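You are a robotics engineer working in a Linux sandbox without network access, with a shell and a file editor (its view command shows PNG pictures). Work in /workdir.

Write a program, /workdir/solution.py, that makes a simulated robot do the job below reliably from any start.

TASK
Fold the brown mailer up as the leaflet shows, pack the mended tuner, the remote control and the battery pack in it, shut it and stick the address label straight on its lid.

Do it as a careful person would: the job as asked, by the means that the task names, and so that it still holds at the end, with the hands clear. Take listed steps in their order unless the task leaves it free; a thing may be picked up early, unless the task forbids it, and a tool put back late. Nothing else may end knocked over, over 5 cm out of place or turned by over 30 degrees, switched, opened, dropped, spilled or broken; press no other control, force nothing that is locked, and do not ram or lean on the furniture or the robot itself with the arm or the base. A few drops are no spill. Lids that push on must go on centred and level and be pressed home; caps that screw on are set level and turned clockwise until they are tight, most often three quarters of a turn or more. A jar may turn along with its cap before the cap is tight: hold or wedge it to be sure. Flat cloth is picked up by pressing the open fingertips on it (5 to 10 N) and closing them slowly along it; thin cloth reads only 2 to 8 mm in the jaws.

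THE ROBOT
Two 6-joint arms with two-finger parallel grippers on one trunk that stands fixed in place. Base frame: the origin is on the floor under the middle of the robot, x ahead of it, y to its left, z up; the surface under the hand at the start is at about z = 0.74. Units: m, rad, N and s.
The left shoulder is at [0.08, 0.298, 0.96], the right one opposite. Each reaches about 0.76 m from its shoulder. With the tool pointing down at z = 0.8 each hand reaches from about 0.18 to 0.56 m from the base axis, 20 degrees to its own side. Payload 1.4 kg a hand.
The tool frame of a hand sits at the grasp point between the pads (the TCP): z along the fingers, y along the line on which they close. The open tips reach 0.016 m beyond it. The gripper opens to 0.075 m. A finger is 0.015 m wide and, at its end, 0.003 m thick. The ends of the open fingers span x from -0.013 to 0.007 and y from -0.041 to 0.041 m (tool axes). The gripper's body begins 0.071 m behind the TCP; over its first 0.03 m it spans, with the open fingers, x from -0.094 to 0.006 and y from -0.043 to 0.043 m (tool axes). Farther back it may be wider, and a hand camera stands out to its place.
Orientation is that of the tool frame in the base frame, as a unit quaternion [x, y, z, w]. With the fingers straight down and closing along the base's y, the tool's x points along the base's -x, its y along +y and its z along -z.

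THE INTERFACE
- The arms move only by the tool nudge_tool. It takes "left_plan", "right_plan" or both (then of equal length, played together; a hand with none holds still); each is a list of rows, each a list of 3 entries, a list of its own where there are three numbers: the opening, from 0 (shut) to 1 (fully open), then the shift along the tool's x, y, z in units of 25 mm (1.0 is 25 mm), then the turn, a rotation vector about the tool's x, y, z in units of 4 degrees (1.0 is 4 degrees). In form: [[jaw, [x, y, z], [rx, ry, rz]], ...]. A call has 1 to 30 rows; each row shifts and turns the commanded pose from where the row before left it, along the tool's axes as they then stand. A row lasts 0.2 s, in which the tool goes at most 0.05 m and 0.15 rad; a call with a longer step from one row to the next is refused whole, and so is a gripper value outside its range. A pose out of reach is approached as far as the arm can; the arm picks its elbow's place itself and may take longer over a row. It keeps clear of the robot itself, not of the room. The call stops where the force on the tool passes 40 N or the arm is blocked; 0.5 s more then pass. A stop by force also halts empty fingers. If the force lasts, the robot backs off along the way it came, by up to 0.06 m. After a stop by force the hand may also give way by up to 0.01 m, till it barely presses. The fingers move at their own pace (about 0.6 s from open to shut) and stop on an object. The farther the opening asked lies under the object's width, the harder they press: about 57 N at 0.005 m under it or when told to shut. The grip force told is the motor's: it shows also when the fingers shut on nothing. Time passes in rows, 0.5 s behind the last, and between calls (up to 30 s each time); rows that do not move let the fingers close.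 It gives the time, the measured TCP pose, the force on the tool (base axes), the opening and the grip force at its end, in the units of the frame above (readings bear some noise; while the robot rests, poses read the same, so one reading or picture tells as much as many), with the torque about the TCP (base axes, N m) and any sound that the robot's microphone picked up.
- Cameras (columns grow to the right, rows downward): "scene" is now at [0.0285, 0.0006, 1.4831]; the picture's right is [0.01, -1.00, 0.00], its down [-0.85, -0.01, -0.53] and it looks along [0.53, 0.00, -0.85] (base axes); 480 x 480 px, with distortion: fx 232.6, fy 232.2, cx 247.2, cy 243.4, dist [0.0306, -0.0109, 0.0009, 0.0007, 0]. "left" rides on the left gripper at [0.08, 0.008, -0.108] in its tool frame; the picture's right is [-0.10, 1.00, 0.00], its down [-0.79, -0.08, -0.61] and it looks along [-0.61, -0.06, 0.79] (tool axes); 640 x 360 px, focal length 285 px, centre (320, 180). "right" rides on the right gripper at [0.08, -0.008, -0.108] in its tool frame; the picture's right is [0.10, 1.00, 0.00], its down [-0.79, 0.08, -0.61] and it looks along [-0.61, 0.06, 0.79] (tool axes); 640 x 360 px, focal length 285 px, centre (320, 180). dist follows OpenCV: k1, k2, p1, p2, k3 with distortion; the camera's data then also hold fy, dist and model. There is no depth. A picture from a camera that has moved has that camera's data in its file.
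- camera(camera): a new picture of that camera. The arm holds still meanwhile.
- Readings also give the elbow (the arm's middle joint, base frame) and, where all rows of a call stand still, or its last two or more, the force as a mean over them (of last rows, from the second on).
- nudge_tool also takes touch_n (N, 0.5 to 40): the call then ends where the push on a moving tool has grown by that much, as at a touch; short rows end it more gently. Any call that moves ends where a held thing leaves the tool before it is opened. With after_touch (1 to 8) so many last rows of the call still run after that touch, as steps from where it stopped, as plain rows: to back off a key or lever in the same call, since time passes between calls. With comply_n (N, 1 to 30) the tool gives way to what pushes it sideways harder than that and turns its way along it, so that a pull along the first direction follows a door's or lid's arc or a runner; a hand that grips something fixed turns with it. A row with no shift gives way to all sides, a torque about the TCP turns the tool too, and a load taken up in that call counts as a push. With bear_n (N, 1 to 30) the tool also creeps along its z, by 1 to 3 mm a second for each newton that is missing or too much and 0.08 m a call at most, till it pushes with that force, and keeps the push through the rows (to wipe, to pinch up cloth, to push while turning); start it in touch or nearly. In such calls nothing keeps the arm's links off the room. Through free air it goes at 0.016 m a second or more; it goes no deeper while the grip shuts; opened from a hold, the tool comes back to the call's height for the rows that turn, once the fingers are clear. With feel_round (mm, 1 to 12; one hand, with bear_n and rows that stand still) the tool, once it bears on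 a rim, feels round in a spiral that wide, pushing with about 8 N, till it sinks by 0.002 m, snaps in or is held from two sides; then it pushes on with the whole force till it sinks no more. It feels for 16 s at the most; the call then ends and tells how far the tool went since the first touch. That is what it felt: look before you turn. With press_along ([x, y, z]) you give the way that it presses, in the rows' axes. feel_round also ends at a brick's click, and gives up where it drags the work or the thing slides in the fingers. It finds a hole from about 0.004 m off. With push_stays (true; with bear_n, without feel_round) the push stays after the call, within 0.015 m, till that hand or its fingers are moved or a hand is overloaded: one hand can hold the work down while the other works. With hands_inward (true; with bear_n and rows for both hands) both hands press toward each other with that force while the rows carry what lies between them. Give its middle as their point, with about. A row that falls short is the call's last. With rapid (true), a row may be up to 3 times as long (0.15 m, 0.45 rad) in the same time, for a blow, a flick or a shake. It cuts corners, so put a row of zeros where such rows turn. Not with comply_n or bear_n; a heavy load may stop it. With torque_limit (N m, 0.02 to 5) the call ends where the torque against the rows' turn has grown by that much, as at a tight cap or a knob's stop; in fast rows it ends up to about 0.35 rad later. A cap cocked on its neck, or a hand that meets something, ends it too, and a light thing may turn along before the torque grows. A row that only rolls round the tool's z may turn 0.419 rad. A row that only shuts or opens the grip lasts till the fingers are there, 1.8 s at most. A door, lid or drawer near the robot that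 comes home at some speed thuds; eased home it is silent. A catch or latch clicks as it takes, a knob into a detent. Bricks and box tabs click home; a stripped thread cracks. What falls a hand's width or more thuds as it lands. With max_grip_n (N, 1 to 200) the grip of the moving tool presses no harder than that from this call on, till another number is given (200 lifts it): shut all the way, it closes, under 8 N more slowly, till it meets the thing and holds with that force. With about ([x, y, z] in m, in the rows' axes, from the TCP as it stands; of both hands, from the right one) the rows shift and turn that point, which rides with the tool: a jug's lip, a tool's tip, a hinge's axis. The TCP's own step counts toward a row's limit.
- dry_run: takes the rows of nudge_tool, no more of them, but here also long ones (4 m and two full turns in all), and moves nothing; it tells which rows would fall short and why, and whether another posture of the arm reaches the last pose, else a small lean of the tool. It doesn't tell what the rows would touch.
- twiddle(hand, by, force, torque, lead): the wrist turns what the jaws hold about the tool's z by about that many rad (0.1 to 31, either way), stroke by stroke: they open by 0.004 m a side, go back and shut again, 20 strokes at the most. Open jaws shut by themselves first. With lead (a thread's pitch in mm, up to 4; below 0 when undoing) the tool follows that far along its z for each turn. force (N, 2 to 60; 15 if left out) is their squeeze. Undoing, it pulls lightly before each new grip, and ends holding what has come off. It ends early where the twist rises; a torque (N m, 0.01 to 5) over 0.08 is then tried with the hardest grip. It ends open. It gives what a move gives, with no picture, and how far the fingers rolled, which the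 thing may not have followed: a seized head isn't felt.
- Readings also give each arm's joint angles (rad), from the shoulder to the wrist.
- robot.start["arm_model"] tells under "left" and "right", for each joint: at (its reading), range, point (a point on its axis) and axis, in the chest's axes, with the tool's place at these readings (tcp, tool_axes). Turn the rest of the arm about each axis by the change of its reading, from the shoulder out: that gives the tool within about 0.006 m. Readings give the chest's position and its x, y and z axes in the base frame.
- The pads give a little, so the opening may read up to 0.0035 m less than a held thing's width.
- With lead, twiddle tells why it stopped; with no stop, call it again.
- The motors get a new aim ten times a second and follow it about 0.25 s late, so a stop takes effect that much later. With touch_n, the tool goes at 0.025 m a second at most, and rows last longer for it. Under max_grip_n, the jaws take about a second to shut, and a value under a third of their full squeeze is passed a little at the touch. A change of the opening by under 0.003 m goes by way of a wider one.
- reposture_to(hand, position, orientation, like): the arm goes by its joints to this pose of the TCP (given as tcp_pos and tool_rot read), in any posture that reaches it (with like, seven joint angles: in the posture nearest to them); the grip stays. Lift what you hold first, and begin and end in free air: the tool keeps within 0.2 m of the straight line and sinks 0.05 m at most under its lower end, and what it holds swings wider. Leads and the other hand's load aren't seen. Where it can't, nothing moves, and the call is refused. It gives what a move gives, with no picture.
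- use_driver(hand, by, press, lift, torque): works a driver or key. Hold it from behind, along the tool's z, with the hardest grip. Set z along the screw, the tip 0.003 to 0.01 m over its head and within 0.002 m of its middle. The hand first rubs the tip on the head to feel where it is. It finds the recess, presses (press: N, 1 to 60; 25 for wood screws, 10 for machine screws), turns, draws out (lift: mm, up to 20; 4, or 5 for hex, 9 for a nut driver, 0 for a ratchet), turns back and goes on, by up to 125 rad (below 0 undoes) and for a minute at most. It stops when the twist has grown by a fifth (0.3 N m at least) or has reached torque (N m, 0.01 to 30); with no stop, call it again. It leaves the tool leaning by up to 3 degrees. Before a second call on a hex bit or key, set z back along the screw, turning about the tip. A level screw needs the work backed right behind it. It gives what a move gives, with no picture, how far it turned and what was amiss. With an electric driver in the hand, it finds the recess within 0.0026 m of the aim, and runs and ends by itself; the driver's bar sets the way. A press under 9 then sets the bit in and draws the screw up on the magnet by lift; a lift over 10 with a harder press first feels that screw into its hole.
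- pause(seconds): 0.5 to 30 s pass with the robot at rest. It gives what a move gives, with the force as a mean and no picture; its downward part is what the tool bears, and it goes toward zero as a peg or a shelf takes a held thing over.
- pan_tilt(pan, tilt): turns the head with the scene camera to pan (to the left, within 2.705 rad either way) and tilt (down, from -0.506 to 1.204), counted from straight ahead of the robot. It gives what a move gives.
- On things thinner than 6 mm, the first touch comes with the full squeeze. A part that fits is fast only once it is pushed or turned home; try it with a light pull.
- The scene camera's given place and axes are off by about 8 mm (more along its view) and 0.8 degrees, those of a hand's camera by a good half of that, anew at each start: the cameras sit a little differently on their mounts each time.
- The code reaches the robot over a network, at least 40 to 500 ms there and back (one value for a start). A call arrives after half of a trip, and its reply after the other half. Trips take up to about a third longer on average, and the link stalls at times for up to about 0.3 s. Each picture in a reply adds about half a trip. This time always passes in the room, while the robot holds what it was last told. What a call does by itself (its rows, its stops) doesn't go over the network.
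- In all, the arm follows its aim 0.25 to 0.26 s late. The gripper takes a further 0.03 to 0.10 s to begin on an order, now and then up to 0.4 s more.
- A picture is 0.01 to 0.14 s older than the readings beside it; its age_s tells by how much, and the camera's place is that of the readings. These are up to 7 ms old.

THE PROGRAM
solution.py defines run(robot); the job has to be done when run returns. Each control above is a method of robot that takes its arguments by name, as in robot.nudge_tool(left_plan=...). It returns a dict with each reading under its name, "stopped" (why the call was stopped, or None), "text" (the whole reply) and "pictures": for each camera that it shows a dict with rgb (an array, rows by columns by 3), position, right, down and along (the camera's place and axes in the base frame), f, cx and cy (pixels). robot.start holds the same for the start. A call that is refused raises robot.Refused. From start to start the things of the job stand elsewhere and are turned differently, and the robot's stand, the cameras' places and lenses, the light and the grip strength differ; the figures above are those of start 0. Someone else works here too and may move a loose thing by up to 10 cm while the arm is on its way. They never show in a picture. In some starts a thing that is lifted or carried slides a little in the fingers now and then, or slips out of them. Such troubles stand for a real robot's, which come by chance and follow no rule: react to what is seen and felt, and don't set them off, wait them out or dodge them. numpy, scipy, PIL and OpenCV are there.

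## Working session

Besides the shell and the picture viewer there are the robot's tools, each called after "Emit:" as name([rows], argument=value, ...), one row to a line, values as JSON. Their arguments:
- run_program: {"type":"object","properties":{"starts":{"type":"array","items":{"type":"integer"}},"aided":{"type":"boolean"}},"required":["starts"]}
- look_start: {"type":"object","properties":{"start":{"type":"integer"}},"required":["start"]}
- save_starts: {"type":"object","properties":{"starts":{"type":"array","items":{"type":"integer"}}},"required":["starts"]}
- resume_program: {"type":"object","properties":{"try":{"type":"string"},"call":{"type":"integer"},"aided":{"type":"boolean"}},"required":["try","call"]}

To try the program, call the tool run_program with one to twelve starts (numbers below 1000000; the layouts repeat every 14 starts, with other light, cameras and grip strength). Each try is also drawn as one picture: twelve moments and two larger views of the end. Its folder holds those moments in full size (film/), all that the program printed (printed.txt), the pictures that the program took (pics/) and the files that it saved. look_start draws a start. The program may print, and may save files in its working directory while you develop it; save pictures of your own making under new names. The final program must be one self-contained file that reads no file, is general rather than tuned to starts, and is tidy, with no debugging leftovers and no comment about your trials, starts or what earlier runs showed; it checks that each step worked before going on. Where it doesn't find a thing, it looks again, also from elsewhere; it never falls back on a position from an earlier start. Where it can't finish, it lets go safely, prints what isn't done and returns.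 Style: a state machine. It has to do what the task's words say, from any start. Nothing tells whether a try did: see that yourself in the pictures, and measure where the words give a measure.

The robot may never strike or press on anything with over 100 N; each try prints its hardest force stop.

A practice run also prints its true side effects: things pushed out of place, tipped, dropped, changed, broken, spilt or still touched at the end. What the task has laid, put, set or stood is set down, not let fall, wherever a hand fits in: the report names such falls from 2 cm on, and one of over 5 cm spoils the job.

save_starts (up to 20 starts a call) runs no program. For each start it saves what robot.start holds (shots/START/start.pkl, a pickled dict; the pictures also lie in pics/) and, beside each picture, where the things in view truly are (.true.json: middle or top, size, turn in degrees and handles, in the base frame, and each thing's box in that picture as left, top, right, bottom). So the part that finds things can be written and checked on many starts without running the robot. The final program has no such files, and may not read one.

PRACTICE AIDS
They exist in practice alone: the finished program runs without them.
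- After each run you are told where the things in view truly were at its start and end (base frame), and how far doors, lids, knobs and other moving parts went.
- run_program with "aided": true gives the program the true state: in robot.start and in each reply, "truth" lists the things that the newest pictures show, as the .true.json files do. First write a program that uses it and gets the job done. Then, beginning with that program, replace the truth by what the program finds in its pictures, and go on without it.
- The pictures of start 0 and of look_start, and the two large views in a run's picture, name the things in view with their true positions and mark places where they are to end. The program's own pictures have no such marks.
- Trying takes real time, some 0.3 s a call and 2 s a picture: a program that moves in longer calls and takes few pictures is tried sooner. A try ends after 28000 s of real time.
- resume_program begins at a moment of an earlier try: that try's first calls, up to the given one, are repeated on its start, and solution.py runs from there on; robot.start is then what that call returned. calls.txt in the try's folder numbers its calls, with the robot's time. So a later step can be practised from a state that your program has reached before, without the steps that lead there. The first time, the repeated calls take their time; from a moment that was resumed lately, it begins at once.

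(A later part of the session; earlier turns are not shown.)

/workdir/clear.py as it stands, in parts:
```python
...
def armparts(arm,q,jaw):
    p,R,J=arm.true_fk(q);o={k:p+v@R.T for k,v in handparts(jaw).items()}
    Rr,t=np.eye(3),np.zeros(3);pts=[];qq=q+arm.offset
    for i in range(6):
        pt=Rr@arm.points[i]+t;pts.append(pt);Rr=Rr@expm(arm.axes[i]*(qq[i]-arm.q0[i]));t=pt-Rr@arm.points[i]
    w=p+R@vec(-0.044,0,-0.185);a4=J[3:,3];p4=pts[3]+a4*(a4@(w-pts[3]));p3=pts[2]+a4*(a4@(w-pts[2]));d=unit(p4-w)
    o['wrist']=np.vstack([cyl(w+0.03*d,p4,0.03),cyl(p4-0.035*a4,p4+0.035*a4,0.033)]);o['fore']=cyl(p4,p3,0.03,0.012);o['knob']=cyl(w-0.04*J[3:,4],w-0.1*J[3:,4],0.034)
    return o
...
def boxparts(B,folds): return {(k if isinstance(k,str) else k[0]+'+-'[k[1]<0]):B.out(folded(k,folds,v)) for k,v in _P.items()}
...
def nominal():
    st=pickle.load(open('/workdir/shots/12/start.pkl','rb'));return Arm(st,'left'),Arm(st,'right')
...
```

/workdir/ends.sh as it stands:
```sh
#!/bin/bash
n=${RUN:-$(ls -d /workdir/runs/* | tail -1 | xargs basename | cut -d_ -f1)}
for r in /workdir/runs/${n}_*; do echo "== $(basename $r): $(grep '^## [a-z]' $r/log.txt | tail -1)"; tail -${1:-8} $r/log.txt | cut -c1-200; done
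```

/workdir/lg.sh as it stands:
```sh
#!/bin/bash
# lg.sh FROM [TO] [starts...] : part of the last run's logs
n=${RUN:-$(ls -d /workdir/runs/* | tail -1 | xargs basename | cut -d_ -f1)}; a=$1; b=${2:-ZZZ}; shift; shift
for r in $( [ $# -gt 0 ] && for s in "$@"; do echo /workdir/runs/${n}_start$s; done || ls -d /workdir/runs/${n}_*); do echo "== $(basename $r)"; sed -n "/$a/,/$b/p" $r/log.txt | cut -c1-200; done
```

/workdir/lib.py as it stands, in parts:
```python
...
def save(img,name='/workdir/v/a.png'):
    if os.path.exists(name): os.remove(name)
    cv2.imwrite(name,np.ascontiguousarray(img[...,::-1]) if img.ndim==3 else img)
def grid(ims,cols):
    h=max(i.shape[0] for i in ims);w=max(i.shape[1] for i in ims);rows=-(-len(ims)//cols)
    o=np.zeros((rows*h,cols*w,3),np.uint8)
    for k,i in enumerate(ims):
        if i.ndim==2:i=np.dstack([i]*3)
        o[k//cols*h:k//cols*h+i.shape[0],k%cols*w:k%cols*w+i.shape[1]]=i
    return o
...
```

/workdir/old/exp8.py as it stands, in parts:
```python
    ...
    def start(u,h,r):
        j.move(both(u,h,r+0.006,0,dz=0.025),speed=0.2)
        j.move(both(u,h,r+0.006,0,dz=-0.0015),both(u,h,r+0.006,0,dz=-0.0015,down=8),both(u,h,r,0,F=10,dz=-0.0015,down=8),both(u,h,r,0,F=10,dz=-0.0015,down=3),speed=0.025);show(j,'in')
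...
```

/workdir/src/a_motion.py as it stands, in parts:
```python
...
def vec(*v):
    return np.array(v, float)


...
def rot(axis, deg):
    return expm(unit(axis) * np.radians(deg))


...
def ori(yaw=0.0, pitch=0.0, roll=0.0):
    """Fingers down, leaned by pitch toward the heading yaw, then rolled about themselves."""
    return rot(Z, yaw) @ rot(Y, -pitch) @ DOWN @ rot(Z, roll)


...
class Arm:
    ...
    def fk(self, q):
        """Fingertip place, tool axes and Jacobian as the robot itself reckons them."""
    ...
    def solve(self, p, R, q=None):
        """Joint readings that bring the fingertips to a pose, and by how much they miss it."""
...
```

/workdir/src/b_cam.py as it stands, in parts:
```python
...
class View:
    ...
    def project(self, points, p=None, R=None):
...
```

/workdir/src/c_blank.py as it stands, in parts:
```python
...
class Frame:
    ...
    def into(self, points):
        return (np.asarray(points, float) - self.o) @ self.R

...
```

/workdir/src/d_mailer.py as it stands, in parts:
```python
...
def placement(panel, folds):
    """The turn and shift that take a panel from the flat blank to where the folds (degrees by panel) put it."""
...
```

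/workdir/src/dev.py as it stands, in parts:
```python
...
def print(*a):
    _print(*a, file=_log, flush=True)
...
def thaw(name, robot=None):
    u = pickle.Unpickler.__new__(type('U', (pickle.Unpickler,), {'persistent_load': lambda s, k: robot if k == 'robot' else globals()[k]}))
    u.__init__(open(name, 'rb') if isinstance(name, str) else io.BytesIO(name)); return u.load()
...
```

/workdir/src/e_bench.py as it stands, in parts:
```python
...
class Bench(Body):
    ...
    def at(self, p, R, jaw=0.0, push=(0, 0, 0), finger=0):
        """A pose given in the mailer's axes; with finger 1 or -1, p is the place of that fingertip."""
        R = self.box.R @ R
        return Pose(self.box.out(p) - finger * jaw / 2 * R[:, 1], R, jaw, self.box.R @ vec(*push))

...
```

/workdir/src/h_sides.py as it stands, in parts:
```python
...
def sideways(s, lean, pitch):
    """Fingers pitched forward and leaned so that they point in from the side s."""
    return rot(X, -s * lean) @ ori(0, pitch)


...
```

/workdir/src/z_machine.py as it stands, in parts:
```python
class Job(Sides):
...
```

Emit:
run_program(starts=[0,5,6,9], aided=true)

```text
start 0: the program ran to its end; ended at 188 s after 128 calls; force stops 1, the hardest at 47 N; side effects: parcel right dust is still touched; picture: runs/080_start0/film.png
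truly, at the start (base frame, m): brown mailer middle [0.385, 0.107, 0.741], turned -63.0 degrees; mended tuner middle [0.776, 0.331, 0.749], turned -32.0 degrees; brown mailer inside top [0.389, 0.109, 0.743], turned -63.0 degrees; remote control middle [0.377, 0.381, 0.748], turned -113.0 degrees; battery pack middle [0.595, 0.393, 0.748], turned 91.0 degrees; address label middle [0.394, -0.341, 0.815], turned -92.0 degrees; brown mailer left wall top middle [0.304, 0.268, 0.741], turned to 0.0 degrees (shut 90.0, open 0.0); brown mailer left inner wall middle [0.286, 0.303, 0.741], turned to 0.0 degrees (shut 90.0, open 0.0); brown mailer left outer wall middle [0.322, 0.232, 0.741], turned to 0.0 degrees (shut 90.0, open 0.0); brown mailer front wall middle [0.296, 0.062, 0.741], turned to 0.0 degrees (shut 90.0, open 0.0); brown mailer left front ear middle [0.239, 0.177, 0.741], turned to -0.0 degrees (shut 90.0, open 0.0); brown mailer right front ear middle [0.355, -0.052, 0.741], turned to -0.0 degrees (shut 90.0, open 0.0); brown mailer left back ear middle [0.416, 0.267, 0.741], turned to 0.0 degrees (shut 90.0, open 0.0); brown mailer right outer wall middle [0.449, -0.018, 0.741], turned to -0.0 degrees (shut 90.0, open 0.0); brown mailer right wall top middle [0.467, -0.053, 0.741], turned to 0.0 degrees (shut 90.0, open 0.0); brown mailer back wall middle [0.475, 0.153, 0.741], turned to -0.0 degrees (shut 90.0, open 0.0)
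truly, at the end (base frame, m): brown mailer middle [0.41, 0.019, 0.785], turned -87.0 degrees; mended tuner middle [0.776, 0.331, 0.749], turned -32.0 degrees; brown mailer inside top [0.414, 0.02, 0.786], turned -87.0 degrees; remote control middle [0.377, 0.381, 0.748], turned -113.0 degrees; battery pack middle [0.595, 0.393, 0.748], turned 91.0 degrees; address label middle [0.394, -0.341, 0.815], turned -92.0 degrees; brown mailer right lid wing middle [0.499, -0.061, 0.947], turned to 0.5 degrees (shut 90.0, open 0.0); brown mailer front wall middle [0.31, 0.013, 0.778], turned to 0.2 degrees (shut 90.0, open 0.0); brown mailer right back ear middle [0.486, -0.094, 0.852], turned to -1.3 degrees (shut 90.0, open 0.0); brown mailer left front ear middle [0.305, 0.138, 0.749], turned to 1.3 degrees (shut 90.0, open 0.0); brown mailer lid middle [0.493, 0.055, 0.919], turned to 1.0 degrees (shut 90.0, open 0.0); brown mailer right outer wall middle [0.417, -0.117, 0.817], turned to 0.4 degrees (shut 90.0, open 0.0); brown mailer right front ear middle [0.317, -0.112, 0.808], turned to 1.3 degrees (shut 90.0, open 0.0); brown mailer left outer wall middle [0.403, 0.156, 0.754], turned to 2.0 degrees (shut 90.0, open 0.0); brown mailer right wall top middle [0.419, -0.155, 0.827], turned to 0.3 degrees (shut 90.0, open 0.0); brown mailer back wall middle [0.479, 0.032, 0.824], turned to 76.6 degrees (shut 90.0, open 0.0)
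truly, parts that move: brown mailer left wall top turns from 90 (shut) to 0 (open) degrees: 0 at the start, 0 to 0.3 on the way, 0.2 at the end; brown mailer left inner wall turns from 90 (shut) to 0 (open) degrees: 0 at the start, 0 to 0 on the way, -0 at the end; brown mailer left outer wall turns from 90 (shut) to 0 (open) degrees: 0 at the start, 0 to 2 on the way, 2 at the end; brown mailer front wall turns from 90 (shut) to 0 (open) degrees: 0 at the start, 0 to 0.2 on the way, 0.2 at the end; brown mailer left front ear turns from 90 (shut) to 0 (open) degrees: -0 at the start, -0 to 2.1 on the way, 1.3 at the end; brown mailer right front ear turns from 90 (shut) to 0 (open) degrees: -0 at the start, -0 to 1.3 on the way, 1.3 at the end; brown mailer left back ear turns from 90 (shut) to 0 (open) degrees: 0 at the start, -4.8 to 0.1 on the way, -1.3 at the end; brown mailer right outer wall turns from 90 (shut) to 0 (open) degrees: -0 at the start, -0 to 2 on the way, 0.4 at the end

start 5: the program ran to its end; ended at 252 s after 169 calls; force stops 0; side effects: parcel right front ear is still touched; parcel right back ear is still touched; parcel left dust is still touched; picture: runs/080_start5/film.png
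truly, at the start (base frame, m): brown mailer middle [0.38, 0.066, 0.742], turned -75.0 degrees; mended tuner middle [0.548, 0.339, 0.749], turned -13.0 degrees; brown mailer inside top [0.384, 0.067, 0.743], turned -75.0 degrees; remote control middle [0.345, 0.345, 0.748], turned -88.0 degrees; battery pack middle [0.688, 0.307, 0.748], turned -116.0 degrees; address label middle [0.344, -0.385, 0.815], turned -93.0 degrees; brown mailer left inner wall middle [0.323, 0.277, 0.742], turned to -0.0 degrees (shut 90.0, open 0.0); brown mailer left wall top middle [0.334, 0.239, 0.742], turned to -0.0 degrees (shut 90.0, open 0.0); brown mailer left outer wall middle [0.344, 0.201, 0.742], turned to 0.1 degrees (shut 90.0, open 0.0); brown mailer left back ear middle [0.443, 0.216, 0.742], turned to 0.0 degrees (shut 90.0, open 0.0); brown mailer right front ear middle [0.318, -0.085, 0.742], turned to 0.0 degrees (shut 90.0, open 0.0); brown mailer front wall middle [0.283, 0.039, 0.741], turned to 0.0 degrees (shut 90.0, open 0.0); brown mailer left front ear middle [0.251, 0.164, 0.741], turned to -0.0 degrees (shut 90.0, open 0.0); brown mailer right outer wall middle [0.417, -0.07, 0.742], turned to 0.0 degrees (shut 90.0, open 0.0); brown mailer left lid wing middle [0.542, 0.233, 0.741], turned to 0.0 degrees (shut 90.0, open 0.0); brown mailer right wall top middle [0.427, -0.108, 0.742], turned to -0.0 degrees (shut 90.0, open 0.0)
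truly, at the end (base frame, m): brown mailer middle [0.438, -0.016, 0.741], turned -97.0 degrees; mended tuner middle [0.548, 0.339, 0.749], turned -13.0 degrees; brown mailer inside top [0.442, -0.016, 0.743], turned -97.0 degrees; remote control middle [0.345, 0.345, 0.748], turned -88.0 degrees; battery pack middle [0.688, 0.307, 0.748], turned -116.0 degrees; address label middle [0.344, -0.385, 0.815], turned -93.0 degrees; brown mailer right front ear middle [0.392, -0.112, 0.776], turned to 87.6 degrees (shut 90.0, open 0.0); brown mailer left back ear middle [0.527, 0.103, 0.775], turned to -1.2 degrees (shut 90.0, open 0.0); brown mailer right outer wall middle [0.421, -0.155, 0.742], turned to 0.1 degrees (shut 90.0, open 0.0); brown mailer right back ear middle [0.471, -0.124, 0.783], turned to 83.0 degrees (shut 90.0, open 0.0); brown mailer left lid wing middle [0.547, 0.091, 0.874], turned to 11.3 degrees (shut 90.0, open 0.0); brown mailer right wall top middle [0.416, -0.194, 0.742], turned to 0.2 degrees (shut 90.0, open 0.0); brown mailer right inner wall middle [0.411, -0.233, 0.742], turned to -0.0 degrees (shut 90.0, open 0.0); brown mailer left outer wall middle [0.455, 0.123, 0.741], turned to -0.0 degrees (shut 90.0, open 0.0); brown mailer back wall middle [0.511, -0.025, 0.777], turned to 74.6 degrees (shut 90.0, open 0.0); brown mailer front wall middle [0.375, -0.008, 0.778], turned to 91.3 degrees (shut 90.0, open 0.0)
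truly, parts that move: brown mailer left inner wall turns from 90 (shut) to 0 (open) degrees: -0 at the start, -0 to 0.8 on the way, 0.8 at the end; brown mailer left wall top turns from 90 (shut) to 0 (open) degrees: -0 at the start, -0 to 0.9 on the way, 0.7 at the end; brown mailer left outer wall turns from 90 (shut) to 0 (open) degrees: 0.1 at the start, -0 to 2 on the way, -0 at the end; brown mailer left back ear turns from 90 (shut) to 0 (open) degrees: 0 at the start, -4 to 0.1 on the way, -1.2 at the end; brown mailer right front ear turns from 90 (shut) to 0 (open) degrees: 0 at the start, 0 to 172 on the way, 87.6 at the end; brown mailer front wall turns from 90 (shut) to 0 (open) degrees: 0 at the start, 0 to 91.3 on the way, 91.3 at the end; brown mailer left front ear turns from 90 (shut) to 0 (open) degrees: -0 at the start, -0 to 1.8 on the way, 1 at the end; brown mailer right outer wall turns from 90 (shut) to 0 (open) degrees: 0 at the start, -0.1 to 2.2 on the way, 0.1 at the end

start 6: the program ran to its end; ended at 466 s after 289 calls; force stops 0; side effects: none; picture: runs/080_start6/film.png
truly, at the start (base frame, m): brown mailer middle [0.298, 0.047, 0.741], turned -74.0 degrees; mended tuner middle [0.492, 0.353, 0.749], turned -19.0 degrees; brown mailer inside top [0.302, 0.049, 0.743], turned -74.0 degrees; remote control middle [0.335, 0.376, 0.748], turned -68.0 degrees; battery pack middle [0.642, 0.268, 0.748], turned 142.0 degrees; address label middle [0.338, -0.325, 0.815], turned -104.0 degrees; brown mailer front wall middle [0.201, 0.02, 0.741], turned to 0.0 degrees (shut 90.0, open 0.0); brown mailer right front ear middle [0.238, -0.104, 0.741], turned to -0.0 degrees (shut 90.0, open 0.0); brown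 mailer right outer wall middle [0.336, -0.087, 0.741], turned to -0.0 degrees (shut 90.0, open 0.0); brown mailer back wall middle [0.395, 0.075, 0.741], turned to -0.0 degrees (shut 90.0, open 0.0); brown mailer right wall top middle [0.347, -0.125, 0.741], turned to 0.0 degrees (shut 90.0, open 0.0); brown mailer left inner wall middle [0.237, 0.258, 0.741], turned to 0.0 degrees (shut 90.0, open 0.0); brown mailer left wall top middle [0.248, 0.22, 0.741], turned to 0.0 degrees (shut 90.0, open 0.0); brown mailer left back ear middle [0.358, 0.199, 0.741], turned to 0.0 degrees (shut 90.0, open 0.0); brown mailer right back ear middle [0.429, -0.049, 0.741], turned to 0.0 degrees (shut 90.0, open 0.0); brown mailer left front ear middle [0.167, 0.144, 0.741], turned to -0.0 degrees (shut 90.0, open 0.0)
truly, at the end (base frame, m): brown mailer middle [0.424, 0.111, 0.741], turned -90.0 degrees; mended tuner middle [0.492, 0.353, 0.749], turned -19.0 degrees; brown mailer inside top [0.428, 0.111, 0.743], turned -90.0 degrees; remote control middle [0.335, 0.376, 0.748], turned -68.0 degrees; battery pack middle [0.642, 0.268, 0.748], turned 142.0 degrees; brown mailer right wall top middle [0.424, 0.011, 0.815], turned to 89.7 degrees (shut 90.0, open 0.0); brown mailer left wall top middle [0.424, 0.211, 0.814], turned to 90.9 degrees (shut 90.0, open 0.0); brown mailer right inner wall middle [0.424, 0.015, 0.779], turned to 89.8 degrees (shut 90.0, open 0.0); brown mailer right front ear middle [0.386, 0.011, 0.779], turned to 89.5 degrees (shut 90.0, open 0.0); brown mailer right outer wall middle [0.424, 0.008, 0.778], turned to 89.6 degrees (shut 90.0, open 0.0); brown mailer left inner wall middle [0.424, 0.208, 0.778], turned to 88.5 degrees (shut 90.0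, open 0.0); brown mailer left outer wall middle [0.424, 0.215, 0.778], turned to 89.6 degrees (shut 90.0, open 0.0); brown mailer left lid wing middle [0.494, 0.231, 0.877], turned to 4.3 degrees (shut 90.0, open 0.0); brown mailer left front ear middle [0.386, 0.211, 0.779], turned to 89.5 degrees (shut 90.0, open 0.0); brown mailer left back ear middle [0.461, 0.211, 0.778], turned to 89.5 degrees (shut 90.0, open 0.0); brown mailer right back ear middle [0.462, 0.011, 0.778], turned to 89.5 degrees (shut 90.0, open 0.0)
truly, parts that move: brown mailer front wall turns from 90 (shut) to 0 (open) degrees: 0 at the start, -0.4 to 92 on the way, 84.7 at the end; brown mailer right front ear turns from 90 (shut) to 0 (open) degrees: -0 at the start, -0.9 to 172 on the way, 89.5 at the end; brown mailer right outer wall turns from 90 (shut) to 0 (open) degrees: -0 at the start, -0 to 90.6 on the way, 89.6 at the end; brown mailer back wall turns from 90 (shut) to 0 (open) degrees: -0 at the start, -0 to 87.9 on the way, 86.5 at the end; brown mailer right wall top turns from 90 (shut) to 0 (open) degrees: 0 at the start, -0.4 to 91.8 on the way, 89.7 at the end; brown mailer left inner wall turns from 90 (shut) to 0 (open) degrees: 0 at the start, -0.8 to 110.7 on the way, 88.5 at the end; brown mailer left wall top turns from 90 (shut) to 0 (open) degrees: 0 at the start, -0.1 to 99.4 on the way, 90.9 at the end; brown mailer left back ear turns from 90 (shut) to 0 (open) degrees: 0 at the start, -4.3 to 172 on the way, 89.5 at the end

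start 9: the program ran to its end; ended at 334 s after 211 calls; force stops 0; side effects: parcel right front ear is still touched; parcel left inner is still touched; picture: runs/080_start9/film.png
truly, at the start (base frame, m): brown mailer middle [0.355, 0.123, 0.741], turned -97.0 degrees; mended tuner middle [0.639, 0.32, 0.749], turned -2.0 degrees; brown mailer inside top [0.359, 0.123, 0.743], turned -97.0 degrees; remote control middle [0.324, 0.42, 0.748], turned -74.0 degrees; battery pack middle [0.601, 0.416, 0.748], turned -97.0 degrees; address label middle [0.317, -0.223, 0.815], turned -112.0 degrees; brown mailer right front ear middle [0.24, 0.008, 0.741], turned to -0.0 degrees (shut 90.0, open 0.0); brown mailer right outer wall middle [0.337, -0.016, 0.741], turned to 0.0 degrees (shut 90.0, open 0.0); brown mailer left inner wall middle [0.383, 0.341, 0.741], turned to 0.0 degrees (shut 90.0, open 0.0); brown mailer right wall top middle [0.332, -0.055, 0.741], turned to 0.0 degrees (shut 90.0, open 0.0); brown mailer left wall top middle [0.378, 0.302, 0.741], turned to 0.0 degrees (shut 90.0, open 0.0); brown mailer right inner wall middle [0.327, -0.094, 0.741], turned to 0.0 degrees (shut 90.0, open 0.0); brown mailer left front ear middle [0.273, 0.264, 0.741], turned to -0.0 degrees (shut 90.0, open 0.0); brown mailer left outer wall middle [0.373, 0.262, 0.741], turned to -0.0 degrees (shut 90.0, open 0.0); brown mailer front wall middle [0.255, 0.136, 0.741], turned to 0.0 degrees (shut 90.0, open 0.0); brown mailer right back ear middle [0.437, -0.017, 0.741], turned to 0.0 degrees (shut 90.0, open 0.0)
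truly, at the end (base frame, m): brown mailer middle [0.437, 0.143, 0.741], turned -93.0 degrees; mended tuner middle [0.639, 0.32, 0.749], turned -2.0 degrees; brown mailer inside top [0.441, 0.143, 0.743], turned -93.0 degrees; remote control middle [0.324, 0.42, 0.748], turned -74.0 degrees; battery pack middle [0.601, 0.416, 0.748], turned -97.0 degrees; brown mailer left inner wall middle [0.44, 0.205, 0.821], turned to 52.3 degrees (shut 90.0, open 0.0); brown mailer right front ear middle [0.399, 0.046, 0.776], turned to 92.4 degrees (shut 90.0, open 0.0); brown mailer left wall top middle [0.442, 0.243, 0.817], turned to 35.2 degrees (shut 90.0, open 0.0); brown mailer right outer wall middle [0.431, 0.003, 0.742], turned to 1.1 degrees (shut 90.0, open 0.0); brown mailer right back ear middle [0.491, 0.037, 0.787], turned to 82.9 degrees (shut 90.0, open 0.0); brown mailer left front ear middle [0.405, 0.234, 0.776], turned to 112.1 degrees (shut 90.0, open 0.0); brown mailer left outer wall middle [0.442, 0.246, 0.778], turned to 90.9 degrees (shut 90.0, open 0.0); brown mailer right wall top middle [0.429, -0.037, 0.743], turned to 0.0 degrees (shut 90.0, open 0.0); brown mailer front wall middle [0.374, 0.146, 0.778], turned to 92.0 degrees (shut 90.0, open 0.0); brown mailer right inner wall middle [0.427, -0.076, 0.744], turned to -0.0 degrees (shut 90.0, open 0.0); brown mailer back wall middle [0.521, 0.139, 0.772], turned to 56.7 degrees (shut 90.0, open 0.0)
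truly, parts that move: brown mailer right front ear turns from 90 (shut) to 0 (open) degrees: -0 at the start, -0.3 to 172 on the way, 92.4 at the end; brown mailer right outer wall turns from 90 (shut) to 0 (open) degrees: 0 at the start, -0.3 to 16.3 on the way, 1.1 at the end; brown mailer left inner wall turns from 90 (shut) to 0 (open) degrees: 0 at the start, -0.3 to 55.2 on the way, 52.3 at the end; brown mailer right wall top turns from 90 (shut) to 0 (open) degrees: 0 at the start, 0 to 0 on the way, 0 at the end; brown mailer left wall top turns from 90 (shut) to 0 (open) degrees: 0 at the start, -0.1 to 54.4 on the way, 35.2 at the end; brown mailer right inner wall turns from 90 (shut) to 0 (open) degrees: 0 at the start, 0 to 0 on the way, -0 at the end; brown mailer left front ear turns from 90 (shut) to 0 (open) degrees: -0 at the start, -0 to 172 on the way, 112.1 at the end; brown mailer left outer wall turns from 90 (shut) to 0 (open) degrees: -0 at the start, -0.1 to 91.3 on the way, 90.9 at the end
```

```bash
cd /workdir; bash ends.sh 14
```

```text
== 080_start0: ## raise_front_wall call 118 t 179
#109 set_back_wall+15: (346,4)y0 t1 B=75 lw=-1 | le(-2,6,-2)F(-4,-2,2)w2.2 re(-1,0,-4)F(-3,3,1)w2.0
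#110 set_back_wall+17: (381,1)y0 t1 B=69 Lid=8 | le(-5,4,-4)F(-5,-2,-1)w2.2 re(-5,-4,-6)F(-6,3,1)w2.0
#114 set_back_wall+20: (381,-1)y1 lbe=-5 rbe=-5 lw=-6 rw=-8 | le(-2,7,-3)F(0,9,8)w2.2 re(-13,1,-7)F(-1,-5,3)w2.2
#115 set_back_wall+21: (393,-5)y4 t1 Lid=-4 lbe=-1 rbe=-1 lw=-3 rw=1 | le(4,2,2)F(-4,-1,2)w2.0 re(6,-5,-2)F(-4,4,2)w2.0
#116 set_back_wall+23: (416,0)y0 t1 B=76 Lid=10 lw=-1 | le(-1,3,-1)F(-4,-2,2)w2.2 re(-1,-6,-4)F(-8,2,3)w2.0
#117 set_back_wall+24: (423,4)y0 t2 B=80 Lid=5 ro=2 lw=2 | le(1,2,-2)F(-4,-1,0)
#118 set_back_wall+25: (423,4)y0 t2  | le(-1,1,1)F(4,1,-1)
## raise_front_wall call 118 t 179
#119 raise_front_wall+14: (424,4)y0 t2  | le(-3,-1,-2)F(-1,-1,2)
#123 raise_front_wall+16: (409,20)y3 t14 B=77 Lid=1 lfe=1 rfe=1 ro=0 | re(-3,1,-6)F(-6,-1,-1)w2.0
#124 raise_front_wall+17: (410,20)y3 t14 lo=2 | le(-2,4,-4)F(1,-1,3)
   !! stopped in row 5 (left hand): the force on the tool passed its limit at 47 N (the readings are from after the stop); the commanded pose is now the measured one
#125 raise_front_wall+18: (410,19)y3 t14  | le(0,0,0)F(-2,1,0)
## FAILED the arms were stopped: stopped in row 5 (left hand): the force on the tool passed its limit at 47 N (the readings are from after the stop); the commanded pose is now the measured one
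== 080_start5: ## square_back_wall call 160 t 241
#156 hold_right_ears+7: (442,-19)y-9  | re(-1,-2,-4)F(-3,-2,1)
#157 hold_right_ears+8: (442,-19)y-9 rfe=88 | re(-3,-4,-6)F(1,0,2)w7.2
#158 hold_right_ears+9: (442,-19)y-9  | re(-4,-4,-3)F(1,-1,15)w7.5
#159 hold_right_ears+10: (438,-16)y-7 F=90 | le(0,1,-1)F(-1,1,-1)
#160 hold_right_ears+11: (438,-16)y-7  | le(-1,2,-2)F(0,0,-3)
## square_back_wall call 160 t 241
#161 square_back_wall+3: (438,-16)y-7  | le(0,3,-6)F(-5,-2,1)
   (no truth for back )
   !! miss left 17 [ 7 82 24 34 33 38]
#165 square_back_wall+7: (438,-16)y-7 lw=7 | le(2,-4,4)F(4,1,2)
   !! stopped in row 13 (left hand): the arm was blocked (hand on something outside); the commanded pose is now the measured one
   !! miss left 10 [ 7 61 63 38 29 20]
#166 square_back_wall+8: (438,-16)y-7 B=75 lw=11 | le(0,0,0)F(-3,2,0)
## FAILED the arms were stopped: stopped in row 13 (left hand): the arm was blocked (hand on something outside); the commanded pose is now the measured one
== 080_start6: ## pack call 289 t 465
#269 roll_side+17: (424,113)y-3 ro=91 rt=63 ri=13 | re(0,-4,-5)F(2,-3,0)
#273 roll_side+20: (424,113)y-3 rfe=92 rt=92 ri=32 | re(0,0,-1)F(-4,-5,2)
#274 roll_side+21: (424,113)y-3 rt=69 ri=108 | re(0,1,8)F(2,3,3)w12.2
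#275 roll_side+22: (425,113)y-3 rfe=90 ri=112 | re(0,0,8)F(0,1,4)w9.0
#276 latch_side+2: (425,113)y-3 ri=107 | re(0,1,8)F(2,2,4)w12.3
#280 latch_side+4: (428,113)y-1  | re(-8,0,7)F(-1,2,4)w12.0
#281 latch_side+5: (429,113)y-1 ri=109 | re(-11,2,7)F(-4,0,20)w11.7
   !! heard: click, click
#282 latch_side+7: (429,113)y-1 rt=83 ri=98 | re(-11,1,5)F(-4,-2,20)w8.8
#283 latch_side+8: (429,113)y-1  | re(-11,0,4)F(-4,1,24)w8.8
#284 latch_side+9: (429,113)y-1 rt=86 ri=93 | re(-12,1,3)F(-4,0,21)w12.7
#285 leave_walls+1: (424,111)y0 li=88 rt=90 ri=90 | le(-7,2,-5)F(2,-1,-2) re(-4,-4,-6)F(3,3,-2)
#286 leave_walls+2: (424,111)y0  | le(-1,0,0)F(0,0,-2) re(-2,-1,-2)F(1,0,-3)
## pack call 289 t 465
== 080_start9: ## roll_left_side call 164 t 271
#181 fold_ears+12: (435,153)y-2 lbe=88 | le(-2,0,-5)F(-3,-2,2)
#185 fold_ears+15: (435,153)y-2  | le(-1,-1,-1)F(0,0,-1)
#186 raise_side+8: (435,153)y-2  | le(2,0,-1)F(2,1,-3)
#190 raise_side+10: (435,149)y-2 t16 ro=16 | re(-4,-2,-3)F(3,3,8)w1.5
#191 raise_side+11: (435,149)y-2 t16 lfe=91 | le(-3,-1,-6)F(4,4,-1)
#192 raise_side+12: (429,148)y2 lo=38 ro=1 | le(3,6,7)F(-1,5,4) re(-3,-8,-2)F(-1,-4,12)w1.5
#196 raise_side+16: (426,148)y3 lbe=90 lo=90 | le(-1,-3,3)F(3,5,-2)
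#197 raise_side+17: (426,148)y3 lbe=88 lo=53 | le(1,-1,-2)F(-1,-3,2)
#198 roll_side+15: (426,148)y3 lo=51 | le(0,0,-5)F(-2,-4,2)
#202 roll_side+17: (427,147)y3 lfe=105 lbe=104 lo=91 lt=54 li=14 | le(-1,7,-1)F(1,6,4)
#206 roll_side+20: (432,144)y0 lfe=132 rfe=90 lbe=105 lt=33 li=50 | le(7,6,30)F(-9,7,26)
#207 roll_side+21: (433,144)y0 lfe=115 lt=31 li=55 | le(7,-31,50)F(-12,-3,33)w11.3
#208 roll_side+22: (437,143)y-3 lfe=112 rfe=92 lbe=107 lt=35 li=52 | le(16,-29,49)F(-10,-2,29)
## FAILED the inner wall did not come down against the ears
```

```bash
cd /workdir; bash lg.sh "## raise_front" "raise_side+8" 6 9 | grep -v "no truth"; bash lg.sh "## raise_front" "## square" 5| grep -v "no truth"
```

```text
== 080_start6
## raise_front_wall call 107 t 193
#108 raise_front_wall+14: (431,26)y0 t1  | le(-2,-1,-2)F(0,1,2)
#112 raise_front_wall+16: (424,41)y0 t15 Lid=2 lfe=1 rfe=1 | re(-1,1,-2)F(-7,-1,-2)w2.0
#113 raise_front_wall+17: (425,41)y0 t15 lo=2 | le(-3,3,-2)F(0,1,3)
#114 raise_front_wall+18: (427,41)y0 t15  | le(-8,4,-6)F(-1,0,3)
   !! stopped in row 11 (left hand): the held thing left the tool; the commanded pose is now the measured one
#116 raise_front_wall+19: (442,33)y-5 t10 F=12 lo=0 ro=2 rw=-4 | le(0,1,0)F(1,0,3) re(2,-2,-3)F(-3,1,4)w2.0
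#117 raise_front_wall+20: (435,32)y-3 t4 F=41 B=86 Lid=4 rw=-3 | le(6,-3,9)F(1,-1,1)w2.7
#118 raise_front_wall+22: (436,32)y-4 t1 F=89 B=83 rfe=-1 | le(4,-5,-2)F(-4,-2,2)w2.5
#119 raise_front_wall+23: (441,35)y-7 t3 F=73 B=85 rw=-6 | le(1,0,0)F(4,-1,0)w12.0
#123 raise_front_wall+26: (454,40)y-13 t3 rw=-13 | le(2,-3,0)F(-3,1,0)w12.0
#124 raise_front_wall+27: (446,41)y-12 t4 F=84 B=83 Lid=5 | le(4,-5,2)F(4,-3,0)w3.6
#125 raise_front_wall+29: (440,52)y-8 F=88 B=70 Lid=1 ro=0 rw=2 | le(-7,2,-10)F(-1,-2,8)w3.2 re(0,-3,-2)F(5,-2,-2)
#126 raise_front_wall+30: (440,52)y-8  | re(-1,-1,-1)F(5,1,-1)
## hold_right_ears call 129 t 223
#130 hold_right_ears+3: (440,52)y-8  | re(-4,-4,-3)F(0,-1,3)
#132 fold_ears+8: (440,52)y-8  | re(-2,-3,0)F(1,0,-2)
#136 fold_ears+10: (440,52)y-8  | re(0,-2,-1)F(-3,-3,0)
#137 fold_ears+11: (440,54)y-7 B=68 rfe=172 | re(-1,-6,-5)F(6,1,-2)
#138 fold_ears+12: (440,54)y-7 rfe=91 | re(-1,-3,-1)F(-1,-1,-3)
#142 fold_ears+8: (440,54)y-7  | re(-2,-1,-1)F(-5,-1,2)
#146 fold_ears+10: (440,54)y-7 rbe=3 | re(-3,-2,-4)F(4,0,-2)
#147 fold_ears+11: (439,54)y-8 F=89 B=53 rbe=163 | re(2,-4,0)F(-5,-2,3)
#148 fold_ears+12: (439,54)y-8 rbe=85 | re(-1,-2,-4)F(-4,1,2)
#152 fold_ears+15: (439,54)y-8  | re(1,0,3)F(-1,1,-1)
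#153 hold_right_ears+5: (439,54)y-8  | re(-4,-1,-4)F(-3,-4,0)
#157 hold_right_ears+7: (439,54)y-8  | re(-2,-2,-4)F(-4,-3,2)
#158 hold_right_ears+8: (439,54)y-8 rfe=86 | re(-3,-6,-5)F(0,0,2)w8.1
#159 hold_right_ears+9: (439,54)y-8 rfe=88 | re(0,-5,0)F(2,-3,14)w8.2
   !! left hand out of reach, approached as far as the arm can: row 3 (row 3: the arm would meet the other arm; short by 0.008 m and 0.017 rad)
#161 hold_right_ears+10: (436,56)y-6 F=91 | le(-7,6,-12)F(0,0,0)
#162 hold_right_ears+11: (436,56)y-6  | le(-1,1,0)F(0,0,-2)
## square_back_wall call 162 t 278
#163 square_back_wall+3: (436,56)y-6  | le(0,1,-3)F(-6,-3,1)
   !! miss left 93 [ 1 81 24 44 33 23]
#167 square_back_wall+7: (436,56)y-6 lw=5 | le(1,-7,1)F(-5,0,1)
   !! miss left 7 [ 0 58 65 47 30  2]
#168 square_back_wall+8: (436,56)y-6 B=87 lw=14 | le(-2,0,-7)F(5,1,-1)
#172 square_back_wall+15: (439,56)y-8 Lid=3 rfe=89 rbe=89 | re(0,0,0)F(1,-1,14)w2.1
#173 square_back_wall+17: (438,56)y-8 lw=11 | le(-1,3,-4)F(-3,-3,1) re(-1,-2,0)F(0,-1,15)w2.0
## roll_left_side call 173 t 296
#174 fold_ears+8: (438,56)y-7  | le(-3,-1,-1)F(4,1,-2)
#178 fold_ears+10: (438,56)y-7  | le(0,0,-1)F(-4,0,0)
   !! the left forearm leant on something, up to 6 N
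#179 fold_ears+11: (438,56)y-7 lfe=168 | le(3,8,2)F(4,3,-1)
   !! the left forearm leant on something, up to 5 N
#180 fold_ears+12: (438,56)y-7 lfe=87 | le(-3,0,-4)F(4,1,-2)
#184 fold_ears+8: (437,57)y-7  | le(1,-1,-2)F(-6,-2,2)
#188 fold_ears+10: (437,57)y-7  | le(1,-1,-2)F(7,3,-2)
#189 fold_ears+11: (437,57)y-7 lfe=102 lbe=172 lw=6 | le(1,3,-1)F(-5,1,3)
#190 fold_ears+12: (428,62)y-2 lfe=75 rfe=92 lbe=90 rbe=91 lw=4 | le(-1,1,-4)F(-3,-1,2)
#194 fold_ears+15: (428,62)y-2  | le(-4,-1,2)F(4,1,-1)
#195 raise_side+8: (428,62)y-2 Lid=-0 | le(-1,0,-3)F(1,-1,-3)
== 080_start9
## raise_front_wall call 91 t 163
#92 raise_front_wall+14: (431,125)y6  | le(-1,-1,-1)F(3,-1,0)
#96 raise_front_wall+16: (421,138)y5 t15 Lid=2 lfe=1 | re(-3,-1,-4)F(-8,-3,-2)w2.1
#97 raise_front_wall+17: (424,138)y6 t15 B=79 lo=2 | le(-3,-1,-3)F(0,1,3)
#98 raise_front_wall+18: (426,139)y5 t15 B=81 Lid=0 | le(-8,4,-8)F(0,0,6)
#99 raise_front_wall+19: (441,129)y0 t12 F=13 Lid=2 lo=0 ro=2 rw=-5 | le(5,-3,2)F(-2,2,1) re(0,-7,-8)F(1,0,5)w2.1
   !! miss left 3 [ 29  25 169 -64  77 -64]
#100 raise_front_wall+20: (435,127)y1 t10 F=35 Lid=4 | le(13,-5,15)F(2,-3,-2)w2.9
#101 raise_front_wall+22: (435,129)y0 t4 F=86 B=85 | le(4,-5,-1)F(-4,-2,1)w2.7
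#102 raise_front_wall+23: (440,131)y-2 t6 F=71 B=88 rw=-6 | le(1,-1,1)F(3,1,-1)w12.2
#106 raise_front_wall+26: (451,137)y-8 t6 Lid=2 rw=-12 | le(3,-3,0)F(-4,-1,2)w12.2
#107 raise_front_wall+27: (445,137)y-7 t7 F=80 B=86 Lid=5 | le(4,-4,2)F(5,-3,-1)w4.0
#108 raise_front_wall+29: (436,150)y-2 F=88 B=69 ro=0 rw=2 | le(-7,5,-14)F(0,-2,5)w3.6 re(0,-5,-3)F(5,1,-2)
#109 raise_front_wall+30: (436,150)y-2 B=68 | re(-2,-3,-4)F(4,0,-1)
## hold_right_ears call 112 t 191
#113 hold_right_ears+3: (436,150)y-2  | re(-4,-3,-3)F(-2,-3,2)
#115 fold_ears+8: (436,150)y-2 Lid=1 | re(-4,-1,-2)F(-2,-2,1)
#119 fold_ears+10: (436,150)y-2  | re(0,-3,-3)F(-3,-4,1)
#120 fold_ears+11: (436,152)y-2 F=91 B=66 rfe=172 | re(3,-7,-3)F(6,0,0)
#121 fold_ears+12: (436,152)y-2 rfe=90 | re(-2,-3,-4)F(0,-1,-2)
#125 fold_ears+8: (436,152)y-2  | re(-2,-1,-4)F(-5,-2,2)
#129 fold_ears+10: (436,153)y-2 rbe=3 | re(-3,-2,-4)F(4,2,-3)
#130 fold_ears+11: (436,153)y-2 B=54 rfe=92 rbe=161 | re(1,-1,1)F(-4,-3,4)
#131 fold_ears+12: (436,152)y-2 rfe=90 rbe=83 | re(0,-4,-3)F(-4,-1,2)
#135 fold_ears+15: (436,152)y-2  | re(-5,-4,-4)F(4,2,-1)
#136 hold_right_ears+5: (435,152)y-2  | re(-5,-2,-4)F(-3,-5,0)
#140 hold_right_ears+7: (435,152)y-2  | re(0,-3,-3)F(-4,-4,2)
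#141 hold_right_ears+8: (435,153)y-2 rfe=87 | re(-4,-4,-5)F(-1,-1,1)w6.1
#142 hold_right_ears+9: (435,153)y-2  | re(-4,-3,-3)F(2,1,16)w6.3
#143 hold_right_ears+10: (435,153)y-1 F=92 | le(-3,2,-2)F(-1,0,-2)
#144 hold_right_ears+11: (435,153)y-2  | le(0,0,-1)F(0,-1,-2)
## square_back_wall call 144 t 241
#145 square_back_wall+3: (435,153)y-2  | le(-1,2,-5)F(-5,-3,1)
   !! miss left 75 [-14  79  24  82  22 -15]
#149 square_back_wall+7: (435,153)y-2 B=51 | le(-77,3,7)F(-5,-3,0)
   !! miss left 67 [-14  65  53  72  27 -15]
#150 square_back_wall+8: (435,153)y-2 B=46 Lid=-1 | le(-2,-2,-4)F(5,1,-2)
#154 square_back_wall+14: (435,153)y-2  | le(-3,-2,-2)F(4,2,-2)
#158 square_back_wall+14: (435,153)y-2  | le(-2,-3,0)F(3,2,-2)
#162 square_back_wall+14: (435,153)y-2  | le(-4,-4,0)F(2,1,-2)
#163 square_back_wall+15: (436,154)y-3 t1 rfe=85 | re(-3,-2,-3)F(0,-2,14)w1.5
   !! miss left 4 [-23  75  33  82  27 -19]
#164 square_back_wall+17: (436,154)y-3  | le(-3,2,-1)F(-4,-3,0) re(-3,-3,-2)F(-2,-4,12)w1.5
## roll_left_side call 164 t 271
#165 fold_ears+8: (436,154)y-3  | le(-1,-1,-2)F(3,3,-1)
#169 fold_ears+10: (436,154)y-3  | le(1,-1,-2)F(-3,-1,1)
#170 fold_ears+11: (432,155)y0 B=48 lfe=172 | le(-7,8,-6)F(5,3,-1)
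#171 fold_ears+12: (432,155)y0 lfe=102 | le(-3,1,-2)F(4,1,-1)
#175 fold_ears+8: (432,155)y0  | le(-12,14,13)F(-9,7,12)
#179 fold_ears+10: (432,155)y0 B=50 lbe=3 | le(2,3,2)F(6,6,-1)
#180 fold_ears+11: (435,153)y-2 lfe=98 rfe=86 lbe=168 | le(1,5,-2)F(-6,3,6)
#181 fold_ears+12: (435,153)y-2 lbe=88 | le(-2,0,-5)F(-3,-2,2)
#185 fold_ears+15: (435,153)y-2  | le(-1,-1,-1)F(0,0,-1)
#186 raise_side+8: (435,153)y-2  | le(2,0,-1)F(2,1,-3)
== 080_start5
## raise_front_wall call 107 t 170
#108 raise_front_wall+14: (428,-38)y-2 t1  | le(-1,1,-2)F(0,0,3)
#112 raise_front_wall+16: (425,-23)y-1 t15 B=78 Lid=2 lfe=1 rfe=1 | re(0,0,-2)F(0,-1,-2)w2.0
#113 raise_front_wall+17: (425,-23)y-2 t15 B=77 lo=2 | le(-2,5,-4)F(1,1,3)
#114 raise_front_wall+18: (428,-23)y-2 t15 B=79 Lid=-0 | le(-7,4,-8)F(1,0,4)
#115 raise_front_wall+19: (441,-34)y-7 t8 F=14 lo=0 rw=-5 | le(-2,3,-2)F(-1,1,4) re(2,-3,-6)F(-2,1,3)w2.0
#116 raise_front_wall+20: (434,-36)y-5 t3 F=42 B=86 Lid=2 rw=-3 | le(7,-4,8)F(-1,1,2)w2.6
#117 raise_front_wall+22: (435,-35)y-6 t1 F=89 B=83 | le(6,-4,1)F(-3,-1,2)w2.6
#118 raise_front_wall+23: (440,-33)y-9 t1 F=75 rw=-6 | le(1,1,-1)F(4,-1,-1)w11.9
#122 raise_front_wall+26: (452,-28)y-14 t2 B=86 Lid=1 rw=-12 | le(0,0,0)F(-5,0,1)w11.9
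#123 raise_front_wall+27: (443,-28)y-13 t2 F=86 B=82 Lid=5 rw=-10 | le(2,-3,1)F(4,-1,-1)w3.5
#124 raise_front_wall+29: (441,-20)y-10 B=71 Lid=1 rw=2 | le(-2,4,-5)F(-1,1,10)w3.2 re(-2,0,-6)F(3,0,-2)
#125 raise_front_wall+30: (441,-20)y-10 B=68 | re(-3,0,-2)F(3,-1,-1)
## hold_right_ears call 128 t 195
#129 hold_right_ears+3: (441,-20)y-10  | re(-3,-1,-3)F(0,-1,2)
#131 fold_ears+8: (441,-20)y-10  | re(-4,-2,-3)F(2,0,-2)
#135 fold_ears+10: (441,-20)y-10  | re(0,-2,-4)F(-2,-3,1)
#136 fold_ears+11: (442,-19)y-9 F=89 B=66 rfe=172 | re(3,-6,-4)F(5,0,-2)
#137 fold_ears+12: (442,-19)y-9 rfe=90 | re(2,-1,-1)F(-1,0,-2)
#141 fold_ears+8: (442,-19)y-9  | re(-1,0,-2)F(-4,0,2)
#145 fold_ears+10: (442,-19)y-9 rbe=4 | re(-2,-1,-2)F(4,-1,-2)
#146 fold_ears+11: (442,-19)y-9 B=55 rbe=162 | re(2,-3,-3)F(-7,-4,5)
#147 fold_ears+12: (442,-19)y-9 rbe=83 | re(2,0,-3)F(-2,0,2)
#151 fold_ears+15: (442,-19)y-9  | re(-1,2,0)F(0,0,-2)
#152 hold_right_ears+5: (442,-19)y-9  | re(0,1,-2)F(-2,-3,0)
#156 hold_right_ears+7: (442,-19)y-9  | re(-1,-2,-4)F(-3,-2,1)
#157 hold_right_ears+8: (442,-19)y-9 rfe=88 | re(-3,-4,-6)F(1,0,2)w7.2
#158 hold_right_ears+9: (442,-19)y-9  | re(-4,-4,-3)F(1,-1,15)w7.5
#159 hold_right_ears+10: (438,-16)y-7 F=90 | le(0,1,-1)F(-1,1,-1)
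#160 hold_right_ears+11: (438,-16)y-7  | le(-1,2,-2)F(0,0,-3)
## square_back_wall call 160 t 241
```

```bash
cd /workdir; cat > /tmp/t1.py <<'EOF'
import sys; sys.path.insert(0,'/workdir')
from clear import *
import clear, functools
clear.handparts=functools.lru_cache(None)(clear.handparts)
class R: start=pickle.load(open('/workdir/shots/12/start.pkl','rb'))
j=Job(R)
wall=sys.argv[1]
for arm,ys in ((j.left,(-0.05,0.13)),(j.right,(0.03,0.17))):
 s=arm.side
 for other in (0,88):
  deg=168
  folds={'front':89,'back':89,'lid':1,(wall+' ear',s):deg,(('front' if wall=='back' else 'back')+' ear',s):other,('wing',s):5}
  P=boxparts(Frame([0,0,0],0),folds); names=np.concatenate([[k]*len(v) for k,v in P.items()]); T=cKDTree(np.vstack(list(P.values())))
  turn,shift=placement((wall+' ear',s),folds); tip=turn@vec(0.095 if wall=='back' else -0.104,s*(0.1005+0.044),-0.007)+shift
  res=[]
  for lean in range(20,76,10):
   for pitch in (range(20,56,5) if wall=='back' else range(-20,11,5)):
    for roll in range(-90,91,15):
      worst=(99,''); fin=99
      for y in ys:
        j.box=Frame([0.44,y,0.74],55*y if s>0 else 0)
        pose=j.at(tip,sideways(s,lean,pitch)@rot(Z,s*roll))
        q,m=arm.solve(pose.p,pose.R,vec(0,1,1.8,-0.3,1.57-s*0.8,0))
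        if m>0.002: worst=(-9,'miss');break
        for k,v in armparts(arm,q,0).items():
            v=j.box.into(v[::2])
            if k in('f+','f-'): v=v[np.linalg.norm(v-tip,axis=1)>0.022]
            d,i=T.query(v,distance_upper_bound=0.025);n=d.argmin()
            if k in('f+','f-'): fin=min(fin,d[n]*1000);continue
            if d[n]<1: worst=min(worst,(round(d[n]*1000),k+'/'+names[i[n]]))
            worst=min(worst,(round(v[:,2].min()*1000)-8,k+'/t'))
        if worst[0]<3 or fin<1.7: break
      res.append((min(worst[0],4*fin-4),lean,pitch,roll,worst,round(fin,1)))
  print(arm.hand,wall,'other ear',other)
  for r in sorted(res,reverse=True)[:6]: print('  ',r[1:])
EOF
(python3 /tmp/t1.py front > /tmp/o1.txt &) ; time python3 /tmp/t1.py back; sleep 3; cat /tmp/o1.txt
```

```text
left back other ear 0
   (20, 35, 90, (22, 'plate/front'), np.float64(8.8))
   (40, 35, 90, (20, 'plate/front'), np.float64(10.6))
   (30, 35, 90, (20, 'plate/front'), np.float64(9.6))
   (30, 30, 90, (18, 'plate/wing+'), np.float64(8.4))
   (20, 30, 90, (18, 'plate/lid'), np.float64(7.5))
   (30, 55, -15, (17, 'cam/t'), np.float64(11.3))
left back other ear 88
   (20, 35, 90, (21, 'plate/front ear+'), np.float64(8.8))
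   (20, 30, 90, (18, 'plate/lid'), np.float64(7.5))
   (20, 40, 75, (16, 'plate/front'), np.float64(7.3))
   (30, 40, 75, (15, 'plate/front'), np.float64(8.3))
   (20, 40, 90, (15, 'plate/front'), np.float64(10.1))
   (30, 45, 60, (14, 'plate/front'), np.float64(8.0))
right back other ear 0
   (20, 35, 90, (23, 'plate/front'), np.float64(8.8))
   (30, 35, 90, (21, 'plate/front'), np.float64(9.7))
   (40, 35, 90, (20, 'plate/front'), np.float64(10.5))
   (20, 30, 90, (18, 'plate/wing-'), np.float64(7.6))
   (30, 30, 90, (17, 'plate/wing-'), np.float64(8.4))
   (40, 30, 90, (16, 'plate/wing-'), np.float64(9.2))
right back other ear 88
   (20, 35, 90, (20, 'plate/front ear-'), np.float64(8.8))
   (20, 30, 90, (18, 'plate/wing-'), np.float64(7.6))
   (30, 40, 75, (16, 'plate/lid'), np.float64(8.2))
   (20, 40, 90, (16, 'plate/front'), np.float64(10.1))
   (20, 40, 75, (16, 'plate/lid'), np.float64(7.3))
   (20, 50, 45, (13, 'plate/lid'), np.float64(8.2))
real	0m25.989s
user	0m25.531s
sys	0m0.088s
```

```bash
cd /workdir; sleep 10; cat /tmp/o1.txt
```

```text
left front other ear 0
   (40, -15, 75, (25, 'plate/lid'), np.float64(8.2))
   (30, -15, 75, (25, 'plate/lid'), np.float64(7.7))
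   (30, -15, -90, (40, 'plate/t'), np.float64(7.2))
   (40, -15, -75, (25, 'plate/back ear+'), np.float64(7.1))
   (50, -15, 75, (24, 'motor/wing+'), np.float64(8.7))
   (50, -10, 75, (34, 'cam/t'), np.float64(6.8))
left front other ear 88
   (30, -15, 75, (25, 'plate/lid'), np.float64(7.7))
   (50, -10, 75, (22, 'plate/back ear+'), np.float64(6.8))
   (40, -10, 75, (62, 'cam/t'), np.float64(6.4))
   (20, -15, -90, (24, 'plate/back ear+'), np.float64(6.4))
   (40, -10, -90, (23, 'plate/back ear+'), np.float64(6.3))
   (30, -15, -90, (21, 'plate/back ear+'), np.float64(7.2))
right front other ear 0
   (70, 0, 0, (15, 'plate/wing-'), np.float64(6.2))
   (70, 5, 0, (19, 'plate/t'), np.float64(4.5))
   (60, 5, 0, (13, 'knob/wing-'), np.float64(4.1))
   (70, 0, 15, (10, 'plate/back ear-'), np.float64(4.5))
   (50, -5, 75, (10, 'knob/wing-'), np.float64(4.7))
   (60, 5, -15, (15, 'plate/wing-'), np.float64(3.5))
right front other ear 88
   (70, 5, 0, (19, 'plate/t'), np.float64(4.5))
   (60, 5, 0, (13, 'knob/wing-'), np.float64(4.1))
   (70, -5, 30, (10, 'plate/wing-'), np.float64(5.2))
   (50, -5, 75, (10, 'knob/wing-'), np.float64(4.7))
   (60, 5, -15, (15, 'plate/wing-'), np.float64(3.5))
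   (70, 0, 30, (12, 'cam/t'), np.float64(3.4))
```

```bash
cd /workdir; cat > /tmp/t4.py <<'EOF'
import sys; sys.path.insert(0,'/workdir')
from clear import *
for a in nominal():
    q=a.solve(vec(.35,a.side*.3,.8),ori(0,0))[0]; print(a.hand,np.degrees(q).round(),'knob',-a.fk(q)[2][3:,4].round(2)); print(a.axes.round(2).tolist()); print(a.points.round(3).tolist())
def looks(run):
    f=open(f'/workdir/runs/{run}/looks.pkl','rb')
    while f.peek(1):
        n,tag,b=pickle.load(f); yield n,tag,b
ims=[]
for n,tag,b in looks('080_start6'):
    if n in (135,177):
        j,views,loose,T=thaw(b); v=views[2]; im=cv2.resize(cv2.imdecode(v.rgb,1),None,fx=2,fy=2,interpolation=cv2.INTER_CUBIC); raw=im.copy()
        for a in j.both:
            for k,p in armparts(a,a.q,a.width).items():
                if k in('knob','cam','wrist'): cv2.polylines(im,[cv2.convexHull((v.project(p)*2+.5).astype(np.int32))],True,{'knob':(255,0,0),'cam':(0,255,0),'wrist':(0,255,255)}[k],1)
        ims+=[raw[200:750,100:880],im[200:750,100:880]]
save(grid(ims,2))
EOF
python3 /tmp/t4.py
```

```text
left [ -0.  24. 115.  41.  90.  -0.] knob [-1.   -0.   -0.01]
[[0.0, 0.0, -1.0], [0.24, 0.97, 0.0], [0.24, 0.97, 0.0], [0.24, 0.97, 0.0], [0.97, -0.24, -0.0], [-0.0, -0.01, 1.0]]
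[[0.06, 0.3, 0.919], [0.079, 0.295, 0.96], [0.162, 0.275, 1.21], [0.407, 0.215, 1.193], [0.445, 0.206, 1.119], [0.406, 0.216, 1.084]]
right [  0.  24. 115.  41.  90.   0.] knob [1.   0.   0.01]
[[0.0, 0.0, 1.0], [-0.57, 0.82, 0.0], [-0.57, 0.82, 0.0], [-0.57, 0.82, 0.0], [-0.82, -0.57, -0.0], [0.0, 0.0, -1.0]]
[[0.06, -0.3, 0.919], [0.076, -0.289, 0.96], [0.155, -0.235, 1.206], [0.363, -0.092, 1.194], [0.396, -0.069, 1.12], [0.363, -0.092, 1.085]]
```

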